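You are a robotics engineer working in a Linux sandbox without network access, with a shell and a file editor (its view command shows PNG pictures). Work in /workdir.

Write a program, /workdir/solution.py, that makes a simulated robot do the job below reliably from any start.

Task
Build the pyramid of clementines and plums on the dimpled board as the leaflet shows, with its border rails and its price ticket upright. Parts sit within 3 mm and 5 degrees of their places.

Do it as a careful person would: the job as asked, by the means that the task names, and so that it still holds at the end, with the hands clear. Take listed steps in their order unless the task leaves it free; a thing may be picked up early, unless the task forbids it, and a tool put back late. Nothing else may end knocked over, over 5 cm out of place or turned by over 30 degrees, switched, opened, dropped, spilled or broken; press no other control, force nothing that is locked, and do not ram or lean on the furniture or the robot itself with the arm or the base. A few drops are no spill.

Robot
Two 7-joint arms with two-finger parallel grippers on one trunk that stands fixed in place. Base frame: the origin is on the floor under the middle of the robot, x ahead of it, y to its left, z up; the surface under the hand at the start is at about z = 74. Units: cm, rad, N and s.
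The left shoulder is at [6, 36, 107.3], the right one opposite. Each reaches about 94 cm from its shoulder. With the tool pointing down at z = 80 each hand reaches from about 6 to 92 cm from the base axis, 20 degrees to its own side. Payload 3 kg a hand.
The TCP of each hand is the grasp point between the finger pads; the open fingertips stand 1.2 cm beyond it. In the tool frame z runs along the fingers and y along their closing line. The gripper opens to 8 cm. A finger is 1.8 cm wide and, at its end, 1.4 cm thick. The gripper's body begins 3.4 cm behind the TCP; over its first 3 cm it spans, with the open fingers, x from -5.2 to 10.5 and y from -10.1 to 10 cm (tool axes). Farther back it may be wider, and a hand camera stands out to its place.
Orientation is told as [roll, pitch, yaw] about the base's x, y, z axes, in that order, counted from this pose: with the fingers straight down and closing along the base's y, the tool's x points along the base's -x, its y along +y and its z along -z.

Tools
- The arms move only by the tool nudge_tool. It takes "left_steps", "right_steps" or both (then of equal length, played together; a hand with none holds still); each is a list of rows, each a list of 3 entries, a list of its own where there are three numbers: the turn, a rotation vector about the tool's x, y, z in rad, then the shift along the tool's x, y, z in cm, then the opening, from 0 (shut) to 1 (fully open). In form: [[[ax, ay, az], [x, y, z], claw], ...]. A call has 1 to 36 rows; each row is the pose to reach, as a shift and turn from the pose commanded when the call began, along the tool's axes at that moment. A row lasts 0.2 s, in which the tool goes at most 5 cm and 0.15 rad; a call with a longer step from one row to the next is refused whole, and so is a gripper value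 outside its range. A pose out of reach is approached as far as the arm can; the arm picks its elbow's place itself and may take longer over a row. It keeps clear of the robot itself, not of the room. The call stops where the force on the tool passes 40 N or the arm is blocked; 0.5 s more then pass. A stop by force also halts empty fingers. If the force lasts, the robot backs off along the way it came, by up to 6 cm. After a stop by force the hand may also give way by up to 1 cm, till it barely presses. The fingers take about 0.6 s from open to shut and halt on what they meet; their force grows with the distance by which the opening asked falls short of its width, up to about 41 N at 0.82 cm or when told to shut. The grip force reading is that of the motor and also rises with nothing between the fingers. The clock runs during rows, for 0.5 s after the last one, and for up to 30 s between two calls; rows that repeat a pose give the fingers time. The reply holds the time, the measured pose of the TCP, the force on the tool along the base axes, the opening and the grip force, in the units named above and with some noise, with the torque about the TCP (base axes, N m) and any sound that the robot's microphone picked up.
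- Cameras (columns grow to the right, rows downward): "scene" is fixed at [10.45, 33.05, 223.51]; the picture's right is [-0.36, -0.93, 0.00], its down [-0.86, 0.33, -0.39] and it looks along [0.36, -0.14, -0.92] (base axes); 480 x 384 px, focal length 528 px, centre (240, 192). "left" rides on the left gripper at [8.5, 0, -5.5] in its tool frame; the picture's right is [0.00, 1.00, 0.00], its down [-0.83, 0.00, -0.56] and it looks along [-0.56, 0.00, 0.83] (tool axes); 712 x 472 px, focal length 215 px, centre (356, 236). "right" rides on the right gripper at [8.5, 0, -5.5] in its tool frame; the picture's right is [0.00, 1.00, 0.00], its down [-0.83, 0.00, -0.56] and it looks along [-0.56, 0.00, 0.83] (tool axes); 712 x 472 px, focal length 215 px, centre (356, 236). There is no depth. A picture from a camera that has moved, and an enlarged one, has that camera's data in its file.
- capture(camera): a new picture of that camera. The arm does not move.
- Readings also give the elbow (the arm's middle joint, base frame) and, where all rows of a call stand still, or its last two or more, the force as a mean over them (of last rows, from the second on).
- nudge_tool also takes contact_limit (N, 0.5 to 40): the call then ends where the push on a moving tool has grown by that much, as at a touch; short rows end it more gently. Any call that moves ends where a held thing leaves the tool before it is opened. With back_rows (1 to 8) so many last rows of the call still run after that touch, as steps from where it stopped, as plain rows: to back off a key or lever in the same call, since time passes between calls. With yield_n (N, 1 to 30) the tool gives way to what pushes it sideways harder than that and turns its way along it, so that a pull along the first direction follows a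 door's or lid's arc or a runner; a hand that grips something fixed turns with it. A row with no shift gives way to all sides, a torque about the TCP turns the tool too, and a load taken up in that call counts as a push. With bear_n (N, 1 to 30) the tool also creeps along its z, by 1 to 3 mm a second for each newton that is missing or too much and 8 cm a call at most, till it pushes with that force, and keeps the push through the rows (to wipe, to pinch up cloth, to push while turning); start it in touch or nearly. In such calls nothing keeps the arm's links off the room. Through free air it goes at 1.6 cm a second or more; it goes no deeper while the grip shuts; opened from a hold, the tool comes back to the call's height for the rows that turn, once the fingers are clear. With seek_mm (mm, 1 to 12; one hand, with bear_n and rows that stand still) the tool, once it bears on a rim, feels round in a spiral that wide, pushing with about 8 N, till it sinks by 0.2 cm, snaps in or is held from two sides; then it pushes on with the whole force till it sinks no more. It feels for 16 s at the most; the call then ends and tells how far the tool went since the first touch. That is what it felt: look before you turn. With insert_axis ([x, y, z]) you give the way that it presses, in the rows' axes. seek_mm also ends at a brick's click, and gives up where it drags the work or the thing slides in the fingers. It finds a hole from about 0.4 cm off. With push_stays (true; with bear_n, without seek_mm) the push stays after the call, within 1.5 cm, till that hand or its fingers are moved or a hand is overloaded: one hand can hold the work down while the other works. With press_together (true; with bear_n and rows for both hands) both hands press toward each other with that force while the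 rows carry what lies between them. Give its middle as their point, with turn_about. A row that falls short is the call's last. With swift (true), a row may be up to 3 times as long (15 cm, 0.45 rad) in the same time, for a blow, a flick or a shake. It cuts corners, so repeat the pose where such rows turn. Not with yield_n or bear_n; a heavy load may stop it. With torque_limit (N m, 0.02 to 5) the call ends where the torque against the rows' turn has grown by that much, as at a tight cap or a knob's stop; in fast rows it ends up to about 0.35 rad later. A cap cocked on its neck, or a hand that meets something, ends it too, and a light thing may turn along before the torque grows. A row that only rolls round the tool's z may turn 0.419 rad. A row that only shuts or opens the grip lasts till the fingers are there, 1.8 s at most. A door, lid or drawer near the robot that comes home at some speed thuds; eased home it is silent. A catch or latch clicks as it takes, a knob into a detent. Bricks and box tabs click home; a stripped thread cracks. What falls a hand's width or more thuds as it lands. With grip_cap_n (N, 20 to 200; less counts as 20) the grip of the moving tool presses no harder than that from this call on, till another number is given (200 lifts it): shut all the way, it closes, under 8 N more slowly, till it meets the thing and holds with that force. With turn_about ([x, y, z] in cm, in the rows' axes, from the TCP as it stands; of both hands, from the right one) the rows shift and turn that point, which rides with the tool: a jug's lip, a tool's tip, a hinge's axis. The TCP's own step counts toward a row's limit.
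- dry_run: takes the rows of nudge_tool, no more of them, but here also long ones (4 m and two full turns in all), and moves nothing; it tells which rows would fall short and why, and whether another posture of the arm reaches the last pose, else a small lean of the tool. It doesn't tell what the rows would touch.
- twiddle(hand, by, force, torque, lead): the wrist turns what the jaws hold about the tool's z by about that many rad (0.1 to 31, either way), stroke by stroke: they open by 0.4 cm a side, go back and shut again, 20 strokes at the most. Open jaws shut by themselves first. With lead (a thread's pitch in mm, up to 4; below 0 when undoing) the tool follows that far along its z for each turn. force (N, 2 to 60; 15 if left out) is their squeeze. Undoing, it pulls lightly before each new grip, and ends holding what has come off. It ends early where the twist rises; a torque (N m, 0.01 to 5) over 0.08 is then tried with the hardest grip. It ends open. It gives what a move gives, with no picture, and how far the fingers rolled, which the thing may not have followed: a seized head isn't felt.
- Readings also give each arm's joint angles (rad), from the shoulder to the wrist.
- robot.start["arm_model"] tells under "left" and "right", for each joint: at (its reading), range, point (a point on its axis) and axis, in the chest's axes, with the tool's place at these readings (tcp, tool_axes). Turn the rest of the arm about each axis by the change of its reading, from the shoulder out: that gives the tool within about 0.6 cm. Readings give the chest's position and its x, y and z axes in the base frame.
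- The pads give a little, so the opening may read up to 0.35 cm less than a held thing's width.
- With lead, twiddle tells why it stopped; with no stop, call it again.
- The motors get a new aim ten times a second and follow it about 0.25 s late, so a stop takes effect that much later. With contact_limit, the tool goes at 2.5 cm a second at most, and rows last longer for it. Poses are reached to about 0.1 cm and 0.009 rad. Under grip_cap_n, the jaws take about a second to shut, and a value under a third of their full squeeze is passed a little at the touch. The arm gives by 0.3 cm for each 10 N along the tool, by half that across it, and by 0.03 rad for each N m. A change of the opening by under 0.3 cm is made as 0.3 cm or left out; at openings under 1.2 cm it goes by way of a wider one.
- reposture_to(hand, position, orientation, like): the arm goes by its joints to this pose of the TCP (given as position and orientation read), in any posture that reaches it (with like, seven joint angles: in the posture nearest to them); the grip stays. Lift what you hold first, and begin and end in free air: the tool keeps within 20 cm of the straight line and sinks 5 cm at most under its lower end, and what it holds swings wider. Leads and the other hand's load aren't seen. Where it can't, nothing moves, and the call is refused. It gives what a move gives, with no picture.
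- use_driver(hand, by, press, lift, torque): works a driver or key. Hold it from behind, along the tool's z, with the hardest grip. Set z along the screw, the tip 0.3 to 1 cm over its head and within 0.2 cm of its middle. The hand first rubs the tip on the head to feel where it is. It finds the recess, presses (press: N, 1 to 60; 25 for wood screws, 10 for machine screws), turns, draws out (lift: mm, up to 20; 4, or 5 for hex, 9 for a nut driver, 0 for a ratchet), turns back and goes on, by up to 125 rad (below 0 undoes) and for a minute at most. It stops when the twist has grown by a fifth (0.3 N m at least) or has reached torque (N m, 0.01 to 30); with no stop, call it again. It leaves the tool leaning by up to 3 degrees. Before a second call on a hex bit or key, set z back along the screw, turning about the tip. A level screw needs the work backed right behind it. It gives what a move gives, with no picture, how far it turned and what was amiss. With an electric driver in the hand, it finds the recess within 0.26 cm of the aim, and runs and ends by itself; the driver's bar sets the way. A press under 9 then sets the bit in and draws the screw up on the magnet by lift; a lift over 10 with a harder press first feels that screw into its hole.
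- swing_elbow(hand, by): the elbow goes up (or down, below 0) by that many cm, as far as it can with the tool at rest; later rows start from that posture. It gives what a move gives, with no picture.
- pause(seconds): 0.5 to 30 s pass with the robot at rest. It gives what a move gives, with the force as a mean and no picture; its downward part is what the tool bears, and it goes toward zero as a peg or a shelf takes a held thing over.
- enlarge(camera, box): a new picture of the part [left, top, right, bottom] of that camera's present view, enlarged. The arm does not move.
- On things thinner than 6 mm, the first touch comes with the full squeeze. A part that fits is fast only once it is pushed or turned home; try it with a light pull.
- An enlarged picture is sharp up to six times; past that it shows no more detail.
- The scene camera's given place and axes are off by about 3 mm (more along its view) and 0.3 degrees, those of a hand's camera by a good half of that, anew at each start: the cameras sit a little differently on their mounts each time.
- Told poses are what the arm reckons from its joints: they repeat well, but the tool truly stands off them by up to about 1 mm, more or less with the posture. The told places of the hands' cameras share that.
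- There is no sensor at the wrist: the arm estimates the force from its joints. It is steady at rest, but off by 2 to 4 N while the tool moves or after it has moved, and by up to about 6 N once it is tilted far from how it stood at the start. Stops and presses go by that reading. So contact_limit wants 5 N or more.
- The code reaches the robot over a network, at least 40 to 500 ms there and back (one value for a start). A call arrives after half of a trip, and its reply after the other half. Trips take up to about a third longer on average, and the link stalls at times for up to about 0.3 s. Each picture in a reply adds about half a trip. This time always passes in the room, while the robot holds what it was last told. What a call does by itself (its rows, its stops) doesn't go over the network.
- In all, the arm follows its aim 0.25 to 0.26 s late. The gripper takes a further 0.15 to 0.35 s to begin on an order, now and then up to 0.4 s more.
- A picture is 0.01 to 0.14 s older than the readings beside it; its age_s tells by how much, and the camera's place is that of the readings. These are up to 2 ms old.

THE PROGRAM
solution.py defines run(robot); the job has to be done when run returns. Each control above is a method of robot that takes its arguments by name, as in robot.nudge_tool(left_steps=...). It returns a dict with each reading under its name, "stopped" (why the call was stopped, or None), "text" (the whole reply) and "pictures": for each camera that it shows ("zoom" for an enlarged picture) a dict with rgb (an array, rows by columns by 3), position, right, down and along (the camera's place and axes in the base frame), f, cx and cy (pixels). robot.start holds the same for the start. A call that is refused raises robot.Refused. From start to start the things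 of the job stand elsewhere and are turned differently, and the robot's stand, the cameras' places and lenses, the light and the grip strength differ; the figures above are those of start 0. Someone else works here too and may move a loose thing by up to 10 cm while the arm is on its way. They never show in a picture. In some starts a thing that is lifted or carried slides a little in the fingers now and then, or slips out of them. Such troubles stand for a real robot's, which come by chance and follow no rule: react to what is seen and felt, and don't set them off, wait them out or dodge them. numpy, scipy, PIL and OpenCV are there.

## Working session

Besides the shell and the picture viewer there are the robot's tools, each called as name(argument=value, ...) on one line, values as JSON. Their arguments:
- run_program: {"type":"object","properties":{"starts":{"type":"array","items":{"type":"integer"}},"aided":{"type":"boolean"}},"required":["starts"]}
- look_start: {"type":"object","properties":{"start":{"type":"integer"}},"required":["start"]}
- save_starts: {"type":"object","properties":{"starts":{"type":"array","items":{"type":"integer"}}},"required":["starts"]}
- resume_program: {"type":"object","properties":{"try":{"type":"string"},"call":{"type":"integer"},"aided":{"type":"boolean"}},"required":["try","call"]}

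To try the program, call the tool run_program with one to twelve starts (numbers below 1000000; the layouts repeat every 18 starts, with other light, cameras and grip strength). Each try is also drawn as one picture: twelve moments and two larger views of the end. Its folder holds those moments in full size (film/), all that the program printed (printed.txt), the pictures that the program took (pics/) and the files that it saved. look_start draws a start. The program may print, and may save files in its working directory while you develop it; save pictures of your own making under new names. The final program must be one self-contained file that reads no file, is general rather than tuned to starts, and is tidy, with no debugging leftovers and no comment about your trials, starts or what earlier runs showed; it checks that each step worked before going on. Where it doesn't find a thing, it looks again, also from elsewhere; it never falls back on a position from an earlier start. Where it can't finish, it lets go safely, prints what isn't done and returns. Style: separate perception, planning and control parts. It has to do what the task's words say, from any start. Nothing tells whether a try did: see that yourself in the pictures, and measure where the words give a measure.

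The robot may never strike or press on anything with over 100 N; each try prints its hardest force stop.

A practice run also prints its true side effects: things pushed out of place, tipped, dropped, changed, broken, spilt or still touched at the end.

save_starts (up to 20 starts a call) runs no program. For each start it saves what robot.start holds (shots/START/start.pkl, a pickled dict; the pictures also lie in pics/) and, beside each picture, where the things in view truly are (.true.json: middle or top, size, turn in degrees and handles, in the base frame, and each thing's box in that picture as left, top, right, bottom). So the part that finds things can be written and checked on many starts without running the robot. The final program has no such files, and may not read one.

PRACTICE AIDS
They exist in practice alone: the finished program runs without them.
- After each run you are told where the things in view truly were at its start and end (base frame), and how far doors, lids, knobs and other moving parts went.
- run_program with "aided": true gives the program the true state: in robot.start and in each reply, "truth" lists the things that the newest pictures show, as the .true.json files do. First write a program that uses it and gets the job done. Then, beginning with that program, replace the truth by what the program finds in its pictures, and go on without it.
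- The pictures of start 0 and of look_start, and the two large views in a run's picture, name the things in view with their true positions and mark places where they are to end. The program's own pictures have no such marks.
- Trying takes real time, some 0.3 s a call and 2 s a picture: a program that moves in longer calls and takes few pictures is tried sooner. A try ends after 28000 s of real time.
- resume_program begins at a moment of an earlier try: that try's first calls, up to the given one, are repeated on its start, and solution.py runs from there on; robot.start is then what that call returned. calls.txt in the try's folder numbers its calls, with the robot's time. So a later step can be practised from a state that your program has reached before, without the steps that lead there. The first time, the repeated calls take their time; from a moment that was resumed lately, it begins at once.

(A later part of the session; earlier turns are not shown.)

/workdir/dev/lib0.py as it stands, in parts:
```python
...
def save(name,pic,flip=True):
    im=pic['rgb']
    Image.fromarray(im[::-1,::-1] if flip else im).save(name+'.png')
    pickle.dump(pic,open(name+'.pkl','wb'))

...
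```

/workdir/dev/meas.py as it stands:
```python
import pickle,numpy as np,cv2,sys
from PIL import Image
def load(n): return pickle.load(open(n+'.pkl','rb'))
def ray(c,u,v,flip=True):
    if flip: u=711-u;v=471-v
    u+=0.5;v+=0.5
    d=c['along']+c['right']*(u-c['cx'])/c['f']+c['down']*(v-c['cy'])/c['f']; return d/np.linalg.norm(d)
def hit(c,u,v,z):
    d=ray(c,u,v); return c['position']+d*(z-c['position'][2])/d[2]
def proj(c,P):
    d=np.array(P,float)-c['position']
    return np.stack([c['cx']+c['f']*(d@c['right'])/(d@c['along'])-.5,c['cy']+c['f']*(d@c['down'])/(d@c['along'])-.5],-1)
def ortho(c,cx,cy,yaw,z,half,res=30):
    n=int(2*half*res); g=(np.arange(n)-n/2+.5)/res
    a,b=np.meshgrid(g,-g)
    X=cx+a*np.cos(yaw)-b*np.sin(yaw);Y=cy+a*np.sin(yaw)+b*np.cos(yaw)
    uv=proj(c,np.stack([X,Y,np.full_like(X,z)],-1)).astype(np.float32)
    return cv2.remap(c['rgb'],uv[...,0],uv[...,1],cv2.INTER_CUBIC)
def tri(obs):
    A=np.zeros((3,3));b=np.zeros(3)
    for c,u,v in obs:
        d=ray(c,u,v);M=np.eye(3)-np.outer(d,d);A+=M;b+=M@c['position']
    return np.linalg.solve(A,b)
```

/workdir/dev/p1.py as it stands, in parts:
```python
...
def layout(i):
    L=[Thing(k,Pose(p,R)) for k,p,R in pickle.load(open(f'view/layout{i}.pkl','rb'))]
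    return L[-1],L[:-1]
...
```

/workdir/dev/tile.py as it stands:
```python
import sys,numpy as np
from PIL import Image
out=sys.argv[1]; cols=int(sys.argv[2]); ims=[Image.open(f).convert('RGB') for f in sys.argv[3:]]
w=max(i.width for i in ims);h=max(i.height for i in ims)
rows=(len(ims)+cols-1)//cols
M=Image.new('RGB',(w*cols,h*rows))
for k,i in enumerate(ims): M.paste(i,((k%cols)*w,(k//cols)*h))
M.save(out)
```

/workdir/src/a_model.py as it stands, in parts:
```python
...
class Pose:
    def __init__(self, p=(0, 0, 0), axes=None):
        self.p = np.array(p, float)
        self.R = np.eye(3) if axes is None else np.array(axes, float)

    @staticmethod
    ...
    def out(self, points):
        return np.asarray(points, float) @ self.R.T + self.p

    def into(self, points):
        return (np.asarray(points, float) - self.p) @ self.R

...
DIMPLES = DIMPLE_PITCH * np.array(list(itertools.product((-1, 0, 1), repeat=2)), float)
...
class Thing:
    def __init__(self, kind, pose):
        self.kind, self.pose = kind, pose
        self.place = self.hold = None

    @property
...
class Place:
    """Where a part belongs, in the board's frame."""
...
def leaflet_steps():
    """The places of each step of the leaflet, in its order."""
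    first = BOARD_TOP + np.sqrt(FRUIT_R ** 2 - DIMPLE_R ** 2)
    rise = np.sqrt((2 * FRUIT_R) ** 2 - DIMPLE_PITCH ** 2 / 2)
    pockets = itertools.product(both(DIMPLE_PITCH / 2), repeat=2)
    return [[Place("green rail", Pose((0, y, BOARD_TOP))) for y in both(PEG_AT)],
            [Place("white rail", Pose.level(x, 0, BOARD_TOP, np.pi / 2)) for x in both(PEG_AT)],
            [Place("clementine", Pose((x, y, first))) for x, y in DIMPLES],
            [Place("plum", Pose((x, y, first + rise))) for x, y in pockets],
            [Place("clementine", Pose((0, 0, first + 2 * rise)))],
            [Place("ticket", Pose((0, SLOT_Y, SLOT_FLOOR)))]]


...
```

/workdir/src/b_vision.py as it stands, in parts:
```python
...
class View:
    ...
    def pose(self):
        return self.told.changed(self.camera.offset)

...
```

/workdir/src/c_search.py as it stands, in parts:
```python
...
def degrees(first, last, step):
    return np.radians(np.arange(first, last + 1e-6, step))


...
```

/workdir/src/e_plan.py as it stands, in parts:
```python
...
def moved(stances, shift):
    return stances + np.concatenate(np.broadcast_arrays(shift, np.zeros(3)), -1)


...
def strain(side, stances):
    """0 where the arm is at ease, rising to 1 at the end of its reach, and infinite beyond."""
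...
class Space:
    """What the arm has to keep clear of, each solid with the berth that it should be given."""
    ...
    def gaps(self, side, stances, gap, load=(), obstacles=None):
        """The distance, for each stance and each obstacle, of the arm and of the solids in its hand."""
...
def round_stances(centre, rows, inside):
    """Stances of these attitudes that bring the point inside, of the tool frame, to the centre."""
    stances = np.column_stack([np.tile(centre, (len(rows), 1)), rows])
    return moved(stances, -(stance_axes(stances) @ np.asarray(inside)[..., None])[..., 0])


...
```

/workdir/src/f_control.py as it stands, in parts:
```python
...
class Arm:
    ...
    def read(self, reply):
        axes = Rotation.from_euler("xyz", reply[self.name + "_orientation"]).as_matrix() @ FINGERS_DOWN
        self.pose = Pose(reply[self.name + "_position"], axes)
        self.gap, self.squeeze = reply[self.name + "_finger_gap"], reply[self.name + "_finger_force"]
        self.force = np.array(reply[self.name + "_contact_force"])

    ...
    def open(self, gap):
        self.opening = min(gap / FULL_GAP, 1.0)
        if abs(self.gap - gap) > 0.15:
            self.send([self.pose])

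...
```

```bash
cd /workdir && cat > dev/l2.py <<'EOF'
import sys; sys.path.insert(0,'dev')
from p1 import *
for i in range(9):
    table,O=layout(i); L,B=O[0],O[1]
    print(i,'table',table.pose.p[:2],'board-leaflet',L.pose.into(B.pose.p)[:2],'yaw',round(np.degrees(B.pose.yaw)),'ticket',[(t.pose.p[:2],round(np.degrees(t.pose.yaw))) for t in O if t.kind=='ticket'])
import json
for i in range(18):
    T={}
    for c in ['scene','left','right']:
        for t in json.load(open(f'shots/{i}/pics/000_{c}.true.json'))['things']: T[(t['name'],tuple(t['centre']))]=t
    print(i,[(t['name'][:6],t['centre'][:2],t['yaw']) for t in T.values() if 'rail' not in t['name'] and t['name'] not in('plum','clementine')], sum(t['name']=='clementine' for t in T.values()), sum(t['name']=='plum' for t in T.values()))
EOF
python3 dev/l2.py | cut -c1-200
```

```text
0 table [69.8  5.8] board-leaflet [-15.8   1.9] yaw -93 ticket [(array([80.3, 34.5]), 74)]
1 table [69.8 16.1] board-leaflet [-17.6  -5.5] yaw 1 ticket [(array([83.3, 49.3]), 99)]
2 table [59.8 11. ] board-leaflet [-14.7  -3.2] yaw -92 ticket [(array([70.7, 44.2]), 95)]
3 table [69.8  5.9] board-leaflet [-18.6  -0.6] yaw 87 ticket [(array([77.9, 39.7]), 95)]
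4 table [69.8  6.2] board-leaflet [-16.1   1.8] yaw -97 ticket [(array([80.7, 41.3]), 102)]
5 table [75.  -3.8] board-leaflet [-13.5  -4.1] yaw -91 ticket [(array([84.3, 28.2]), 91)]
6 table [59.7 11.1] board-leaflet [-16.1  -1.5] yaw -75 ticket [(array([69. , 39.8]), 78)]
7 table [54.8  1. ] board-leaflet [-15.9  -3.6] yaw -95 ticket [(array([65.6, 32.5]), 100)]
8 table [64.8 -4. ] board-leaflet [-19.3  -4.3] yaw 93 ticket [(array([74.3, 32.4]), 93)]
0 [('dimple', [62.3, 8.2], -93.0)] 10 1
1 [('dimple', [60.8, 14.2], 1.0)] 10 1
2 [('dimple', [53.3, 8.1], -92.0)] 10 1
3 [('dimple', [62.0, 5.3], 87.0)] 10 1
4 [('dimple', [61.7, 8.1], -97.0)] 10 1
5 [('dimple', [69.5, -8.2], -91.0)] 10 1
6 [('dimple', [52.1, 9.5], -75.0)] 10 1
7 [('dimple', [47.0, -2.5], -95.0)] 10 1
8 [('dimple', [56.6, -5.2], 93.0)] 10 1
9 [('dimple', [53.6, 8.0], -94.0)] 10 1
10 [('dimple', [53.1, 8.0], -90.0)] 10 1
11 [('dimple', [54.4, 2.1], -93.0)] 10 1
12 [('dimple', [51.6, 10.5], -92.0)] 10 1
13 [('dimple', [50.3, 12.2], -86.0)] 10 1
14 [('dimple', [48.2, 8.6], 88.0)] 10 1
15 [('dimple', [47.4, 9.4], 93.0)] 10 1
16 [('dimple', [59.5, 1.0], -90.0)] 10 1
17 [('dimple', [39.1, 0.8], -178.0)] 10 1
```

```bash
cd /workdir && cp -r src /tmp/src_v1 && python3 - <<'EOF'
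import re
p='src/a_model.py'; s=open(p).read()
s=s.replace('''        self.R = np.eye(3) if axes is None else np.array(axes, float)
''','''        self.R = np.eye(3) if axes is None else 1.5 * axes - 0.5 * axes @ axes.T @ axes  # kept orthonormal
''')
s=s.replace('''        self.place = self.hold = None
''','''        self.place = self.hold = self.origin = None
''')
s=s.replace('''    """The places of each step of the leaflet, in its order."""''','''    """The places of each step of the leaflet, in its order.  The clementines beside the middles of the rails come
    first, since the fingers need the corners empty for them."""''')
s=s.replace('''            [Place("clementine", Pose((x, y, first))) for x, y in DIMPLES],
''','''            [Place("clementine", Pose((x, y, first))) for x, y in DIMPLES if (x == 0) != (y == 0)],
            [Place("clementine", Pose((x, y, first))) for x, y in DIMPLES if (x == 0) == (y == 0)],
''')
open(p,'w').write(s)
EOF
cat > dev/p4.py <<'EOF'
import sys; sys.path.insert(0,'dev')
from p1 import *
table,O=layout(0)
f=max([o for o in O if o.kind=='clementine'],key=lambda o:o.pose.p[0])
O=[o for o in O if o.kind in('leaflet','ticket','holder','board')]
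sp=Space(table,O); print(f.pose.p, O[0].pose.p)
rng=np.random.default_rng(1)
def score(opt,gap):
    st=round_stances(f.pose.p,opt[:,:3],opt[:,3:])
    ok=np.isfinite(strain(1,st)); out=np.full(len(opt),-9.)
    if ok.any():
        g=sp.gaps(1,st[ok],gap); g2=sp.gaps(1,moved(st[ok],Z*1.5),gap)
        out[ok]=np.minimum(g,g2).min(1)
    return out
N=6000
lean=rng.uniform(0,1.35,N); way=rng.uniform(-np.pi,np.pi,N)
opt=np.column_stack([rng.uniform(-3.4,2,N),lean*np.cos(way),lean*np.sin(way),np.zeros(N),rng.uniform(-1,1,N),np.full(N,.5)])
sc=np.concatenate([score(o,7.8) for o in np.array_split(opt,20)])
for k in np.argsort(-sc)[:8]:
    o,b=opt[k],sc[k]
    for w in .75**np.arange(10):
        c=o+w*rng.normal(0,(.15,.1,.1,.15,.4,.2),(100,6)); c[:,3:]=np.clip(c[:,3:],(-.25,-1,.1),(.25,1,.65))
        s=score(c,7.8)
        if s.max()>b: o,b=c[s.argmax()],s.max()
    st=round_stances(f.pose.p,o[None,:3],o[None,3:])
    print('%.2f -> %.2f'%(sc[k],b),np.degrees(o[:3]).round(),o[3:],'strain',strain(1,st),sp.gaps(1,st,7.8)[0])
EOF
time python3 dev/p4.py
```

```text
[89.2 33.1 76.5] [79.2  6.1 74. ]
-0.05 -> -0.00 [-172.   37.    9.] [-0.2  0.   0.7] strain [0.] [1.3 0.5 4.  4.  4.  4.  0.  2.7 4.  4.  4.  4.  4.  4.  0.2 1.8]
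-0.16 -> 0.36 [25. 12. -8.] [-0.1 -0.6  0.6] strain [1.] [0.5 0.4 4.  4.  4.  4.  0.8 4.  4.  4.  4.  4.  4.  4.  0.6 2. ]
-0.16 -> -0.05 [ 4. 32.  8.] [-0.  -1.   0.4] strain [0.] [ 0.9  3.   4.   4.   4.   4.   0.   3.4  4.   4.   4.   4.   4.   4.  -0.   0.2]
-0.17 -> 0.00 [-13.  30.  -9.] [0.  0.1 0.2] strain [0.] [1.  2.5 4.  4.  4.  4.  0.  4.  4.  4.  4.  4.  4.  4.  0.1 0.1]
-0.17 -> 0.31 [25. 13. -8.] [ 0.  -0.5  0.5] strain [1.] [0.4 0.3 4.  4.  4.  4.  0.7 4.  4.  4.  4.  4.  4.  4.  0.4 2.1]
-0.17 -> 0.00 [-11.  32.   3.] [-0.  -1.   0.6] strain [0.] [0.8 2.8 4.  4.  4.  4.  0.  4.  4.  4.  4.  4.  4.  4.  0.  0.6]
-0.18 -> 0.00 [-15.  30.  -8.] [0.2 1.  0.6] strain [0.] [1.6 2.8 4.  4.  4.  4.  0.  3.4 4.  4.  4.  4.  4.  4.  0.1 0.7]
-0.18 -> -0.00 [  4.  27. -11.] [-0.2 -1.   0.5] strain [0.] [ 0.1  2.7  4.   4.   4.   4.  -0.   4.   4.   4.   4.   4.   4.   4.   0.   0.8]
real	0m5.119s
user	0m3.990s
sys	0m1.216s
```

```bash
cd /workdir && ls runs/009_start2/film view | head -80 | tr '\n' ' '; cat dev/m5.py | head -50
```

```text
runs/009_start2/film: 00_0s.png 01_32s.png 02_63s.png 03_86s.png 04_113s.png 05_148s.png 06_188s.png 07_237s.png 08_298s.png 09_372s.png 10_462s.png 11_566s.png  view: a.png b.png c.png det0.png det1.png det2.png det3.png det4.png det5.png det6.png det7.png det8.png layout0.pkl layout1.pkl layout2.pkl layout3.pkl layout4.pkl layout5.pkl layout6.pkl layout7.pkl layout8.pkl m_hand0.png m_hand1.png m_hand2.png m_hand3.png m_hand4.png m_hand5.png m_scene0.png m_scene1.png o.png obs.pkl top0.png top1.png top2.png import sys,time; sys.path.insert(0,'dev')
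from load import *
np.set_printoptions(precision=3)
E=Edges()
for x,y in DIMPLES: E.circle(np.array([x,y,BOARD_TOP]),1.275,DARK_INSIDE,32)
EDGES['dim']=E; SOLIDS['dim']=[]
e=1e-4
L={'top -y':((-10,-13.8,2.2),(-5.5,-13.8,2.2),-Y,ANY_STEP,1),'top +y':((-8,11.2,2.2),(8,11.2,2.2),Y,ANY_STEP,1),
 'top -x':((-11.2,-8,2.2),(-11.2,8,2.2),-X,ANY_STEP,0),'top +x':((11.2,-8,2.2),(11.2,8,2.2),X,ANY_STEP,0),
 'blk -y':((-4.5,-13.8,3.2),(4.5,-13.8,3.2),-Y,BRIGHT_INSIDE,1),'blk +y':((-4.5,-12.2,3.2),(4.5,-12.2,3.2),Y,BRIGHT_INSIDE,1),
 'slot -y':((-4,-13.27,3.2),(4,-13.27,3.2),-Y,DARK_INSIDE,1),'slot +y':((-4,-12.73,3.2),(4,-12.73,3.2),Y,DARK_INSIDE,1),
 'blk -x':((-4.9,-13.6,3.2),(-4.9,-12.4,3.2),-X,BRIGHT_INSIDE,0),'blk +x':((4.9,-13.6,3.2),(4.9,-12.4,3.2),X,BRIGHT_INSIDE,0),
 'slot -x':((-4.17,-13.1,3.2),(-4.17,-12.9,3.2),-X,DARK_INSIDE,0),'slot +x':((4.17,-13.1,3.2),(4.17,-12.9,3.2),X,DARK_INSIDE,0)}
R={k:[] for k in L}
for i in range(9):
    V,cams,T=survey(i)
    b=[t for t in T if 'board' in t['name']][0]
    P=Pose.level(b['centre'][0],b['centre'][1],74,np.radians(b['yaw']))@Pose((0,1.3,0))
    for k in V:
        if k[1] not in '234': continue
        v=V[k]; d=Thing('dim',P); fit(d,[v],[],(1,1,1,.02,.02,.1),(.7,.4,.2,.15,.15))
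        eye=d.pose.into(v.pose.p)
        for n,(a,bb,out,cue,ax) in L.items():
            EDGES['e']=Edges().line(a,bb,out,cue,np.linalg.norm(np.subtract(a,bb))/12); SOLIDS['e']=[]
            t=Thing('e',d.pose); fr=[e]*6; fr[ax]=1
            s=fit(t,[v],[],fr,(.3,.2,.15))
            if s[0]>.7: R[n].append(((eye[ax]-a[ax])/(eye[2]-a[2]),a[ax]+(d.pose.inv()@t.pose).p[ax]))
for n,r in R.items():
    r=np.array(r); 
    if len(r)<4: print(n,len(r)); continue
    q=least_squares(lambda c:c[0]+c[1]*r[:,0]-r[:,1],[np.median(r[:,1]),0],loss='cauchy',f_scale=.03)
    print(n,len(r),'pos %.3f dz %.3f'%(q.x[0],-q.x[1]),'mad',np.median(np.abs(q.fun)).round(3),'slope range',r[:,0].min().round(2),r[:,0].max().round(2))
V,cams,T=survey(7)
ch=Chart([V['L0'],V['R0']],(5,-100),(125,110),1.0)
m=ch.map('table',74,0.4)
Image.fromarray(np.vstack([np.hstack([V['L0'].rgb[::-1,::-1],V['R0'].rgb[::-1,::-1]]),cv2.resize(np.dstack([(m[::-1,::-1]*255).astype(np.uint8)]*3),(1424,600))])).save('view/a.png')
```

look_start(start=0)

```text
t: 0.0
left_position: [48.99, 30.46, 108.91]
left_orientation: [0.0, 0.0, -0.001]
left_contact_force: [0.0, 0.0, 0.0]
left_moment: [0.0, 0.0, 0.0]
left_finger_gap: 8.0
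left_finger_force: 0.0
left_joint angles: [0.098, -0.36, 0.03, 2.403, 0.01, 1.098, 0.117]
left_elbow: [2.6, 36.1, 139.8]
right_position: [55.76, -18.68, 107.55]
right_orientation: [0.0, 0.0, 0.0]
right_contact_force: [0.0, 0.0, 0.0]
right_moment: [0.0, 0.0, 0.0]
right_finger_gap: 8.0
right_finger_force: 0.1
right_joint angles: [0.23, -0.065, 0.101, 2.135, 0.007, 1.072, 0.328]
right_elbow: [11.79, -33.79, 139.4]
chest position: [-0.02, -0.0, 107.31]
chest axes: [[1.0, 0.0004, 0.0], [-0.0004, 1.0, 0.0], [0.0, 0.0, 1.0]]
pictures: runs/010_start0/pics/000_scene.png, runs/010_start0/pics/000_right.png, runs/010_start0/pics/000_left.png
```

View /workdir/runs/010_start0/pics/000_scene.png

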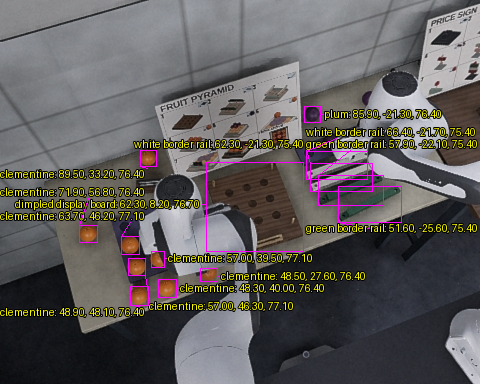

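View /workdir/runs/009_start2/film.png

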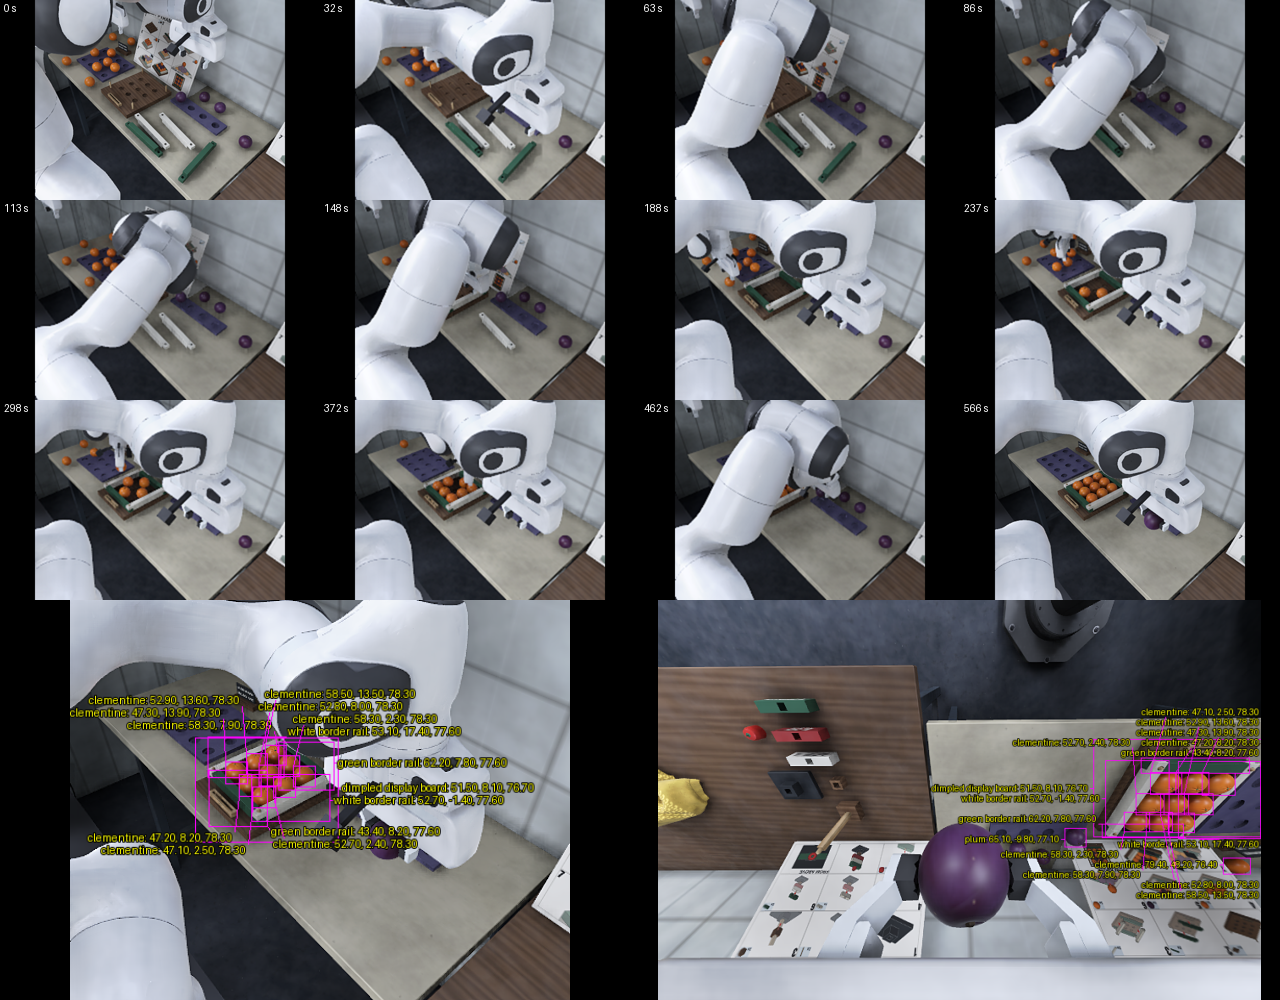

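```bash
cd /workdir && python3 dev/tile.py view/a.png 2 view/m_hand0.png view/m_hand1.png view/m_hand2.png view/m_hand3.png && python3 -c "
from PIL import Image
im=Image.open('/workdir/view/a.png'); print(im.size)
if im.size[0]>1600: im=im.resize((1600,im.size[1]*1600//im.size[0])); im.save('/workdir/view/a.png')"; cat dev/m3.py | head -40
```

```text
(2848, 2160)
import sys; sys.path.insert(0,'dev')
from meas import *
np.set_printoptions(precision=2,suppress=True)
def plane(c,u,v,ax,val):
    d=ray(c,u,v); return c['position']+d*(val-c['position'][ax])/d[ax]
lz=load('runs/003_start0/leafz');l2=load('runs/003_start0/leaf2')
print('top right',plane(lz,579,130,1,-15.7),plane(l2,533,94,1,-15.7),plane(lz,565,414,1,-15.7))
s=load('runs/005_start0/side')
print('after touch',hit(s,1145-712,1391-944,74),plane(s,1130-712,0,1,26.7),plane(s,1143-712,1375-944,1,26.7), hit(s,1043-712,1231-944,74),hit(s,800-712,1234-944,74))
s=load('runs/006_start17/side');s2=load('runs/006_start17/side2')
print('17',hit(s,371,899-472,74),hit(s,222,819-472,74),hit(s,272,786-472,74),hit(s,366,830-472,74))
y=hit(s,371,899-472,74)[1]
print(plane(s,369,492-472,1,y),plane(s,363,493-472,1,y), plane(s,362,643-472,1,hit(s,272,786-472,74)[1]))
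# hand
h0=load('runs/006_start17/h0');h2=load('runs/006_start17/h2')
ims=[]
for c in (h0,h2,load('runs/005_start0/h0b'),load('runs/005_start0/h2b')):
    pass
def side(c,o,dy=0,res=20):
    a,b=np.meshgrid(np.arange(-16,16,1/res),np.arange(32,-3,-1/res))
    P=np.stack([o[0]-a,np.full_like(a,o[1]+dy),o[2]+b],-1)
    uv=proj(c,P).astype(np.float32)
    im=cv2.remap(c['rgb'],uv[...,0],uv[...,1],cv2.INTER_CUBIC)
    im[::2*res,::3]=(255,255,0);im[::3,::2*res]=(255,255,0)
    im[32*res,:]=(255,0,0);im[:,16*res]=(255,0,0)
    return im
Image.fromarray(np.vstack([np.hstack([side(h0,[45.03,-12.03,100.06]),side(h2,[45.01,-12.04,100.02])]),np.hstack([side(load('runs/005_start0/h0b'),[49.94,-12.06,108.01]),side(load('runs/005_start0/h2b'),[49.98,-12.02,108.02],2)])[450:]])).save('view/a.png')
```

View /workdir/view/a.png

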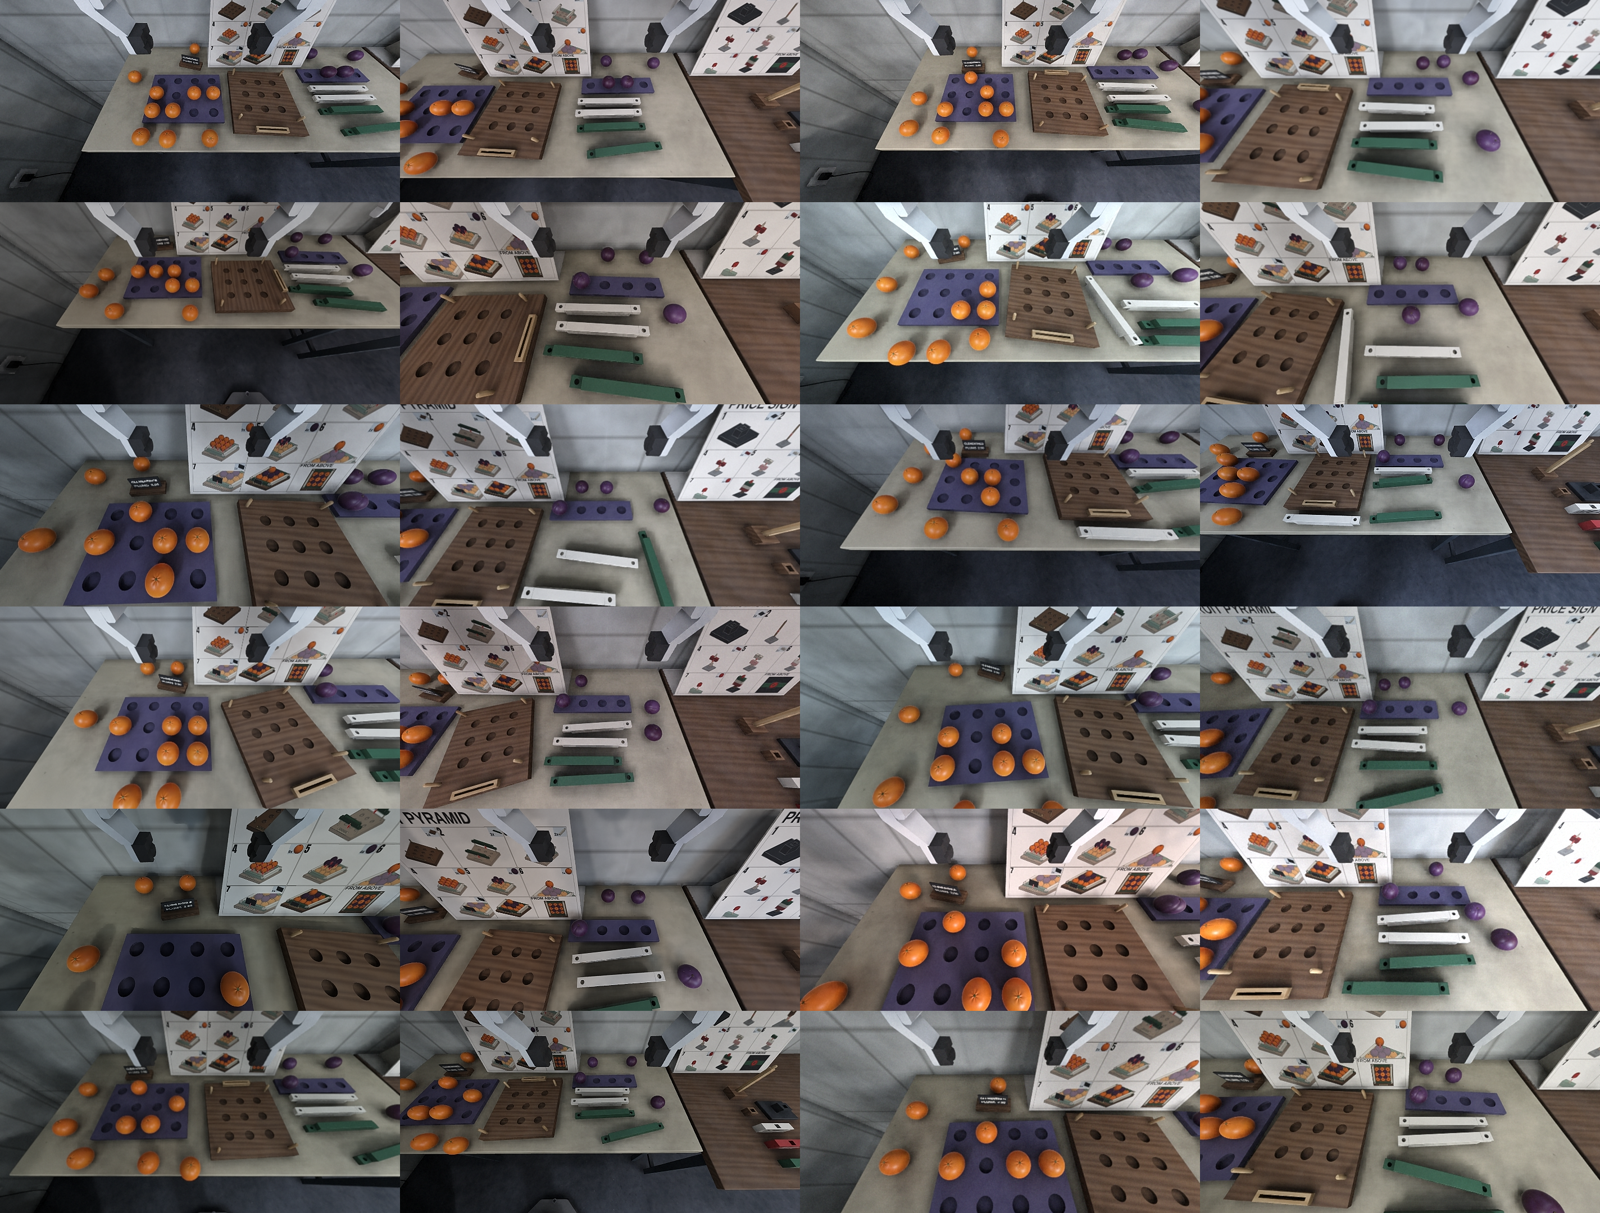

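```bash
cd /workdir && ls runs/005_start0 runs/006_start17 | tr '\n' ' '; cat dev/meas.py | head -20; cat > dev/h1.py <<'EOF'
import sys; sys.path.insert(0,'dev')
from meas import *
def front(c,o,res=18,dy=0):
    a,b=np.meshgrid(np.arange(-14,14,1/res),np.arange(32,-3,-1/res))
    P=np.stack([o[0]-a,np.full_like(a,o[1]+dy),o[2]+b],-1)
    uv=proj(c,P).astype(np.float32)
    im=cv2.remap(c['rgb'],uv[...,0],uv[...,1],cv2.INTER_CUBIC)
    im[::2*res,::3]=(255,255,0);im[::3,::2*res]=(255,255,0)
    im[32*res,:]=(255,0,0);im[:,14*res]=(255,0,0)
    return im
Image.fromarray(np.hstack([front(load('runs/006_start17/h0'),[45.03,-12.03,100.06]),front(load('runs/006_start17/h2'),[45.01,-12.04,100.02])])).save('view/a.png')
EOF
python3 dev/h1.py
```

```text
runs/005_start0: calls.txt film film.png h0.pkl h0.png h0_full.pkl h0_full.png h0b.pkl h0b.png h0b_full.pkl h0b_full.png h1.pkl h1.png h1_full.pkl h1_full.png h2.pkl h2.png h2_full.pkl h2_full.png h2b.pkl h2b.png h2b_full.pkl h2b_full.png pics printed.txt side.pkl side.png side_full.pkl side_full.png solution.py  runs/006_start17: back.pkl back.png back2.pkl back2.png back2_full.pkl back2_full.png back_full.pkl back_full.png calls.txt film film.png h0.pkl h0.png h0_full.pkl h0_full.png h2.pkl h2.png h2_full.pkl h2_full.png pics printed.txt side.pkl side.png side2.pkl side2.png side2_full.pkl side2_full.png side_full.pkl side_full.png solution.py import pickle,numpy as np,cv2,sys
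from PIL import Image
def load(n): return pickle.load(open(n+'.pkl','rb'))
def ray(c,u,v,flip=True):
    if flip: u=711-u;v=471-v
    u+=0.5;v+=0.5
    d=c['along']+c['right']*(u-c['cx'])/c['f']+c['down']*(v-c['cy'])/c['f']; return d/np.linalg.norm(d)
def hit(c,u,v,z):
    d=ray(c,u,v); return c['position']+d*(z-c['position'][2])/d[2]
def proj(c,P):
    d=np.array(P,float)-c['position']
    return np.stack([c['cx']+c['f']*(d@c['right'])/(d@c['along'])-.5,c['cy']+c['f']*(d@c['down'])/(d@c['along'])-.5],-1)
def ortho(c,cx,cy,yaw,z,half,res=30):
    n=int(2*half*res); g=(np.arange(n)-n/2+.5)/res
    a,b=np.meshgrid(g,-g)
    X=cx+a*np.cos(yaw)-b*np.sin(yaw);Y=cy+a*np.sin(yaw)+b*np.cos(yaw)
    uv=proj(c,np.stack([X,Y,np.full_like(X,z)],-1)).astype(np.float32)
    return cv2.remap(c['rgb'],uv[...,0],uv[...,1],cv2.INTER_CUBIC)
def tri(obs):
    A=np.zeros((3,3));b=np.zeros(3)
```

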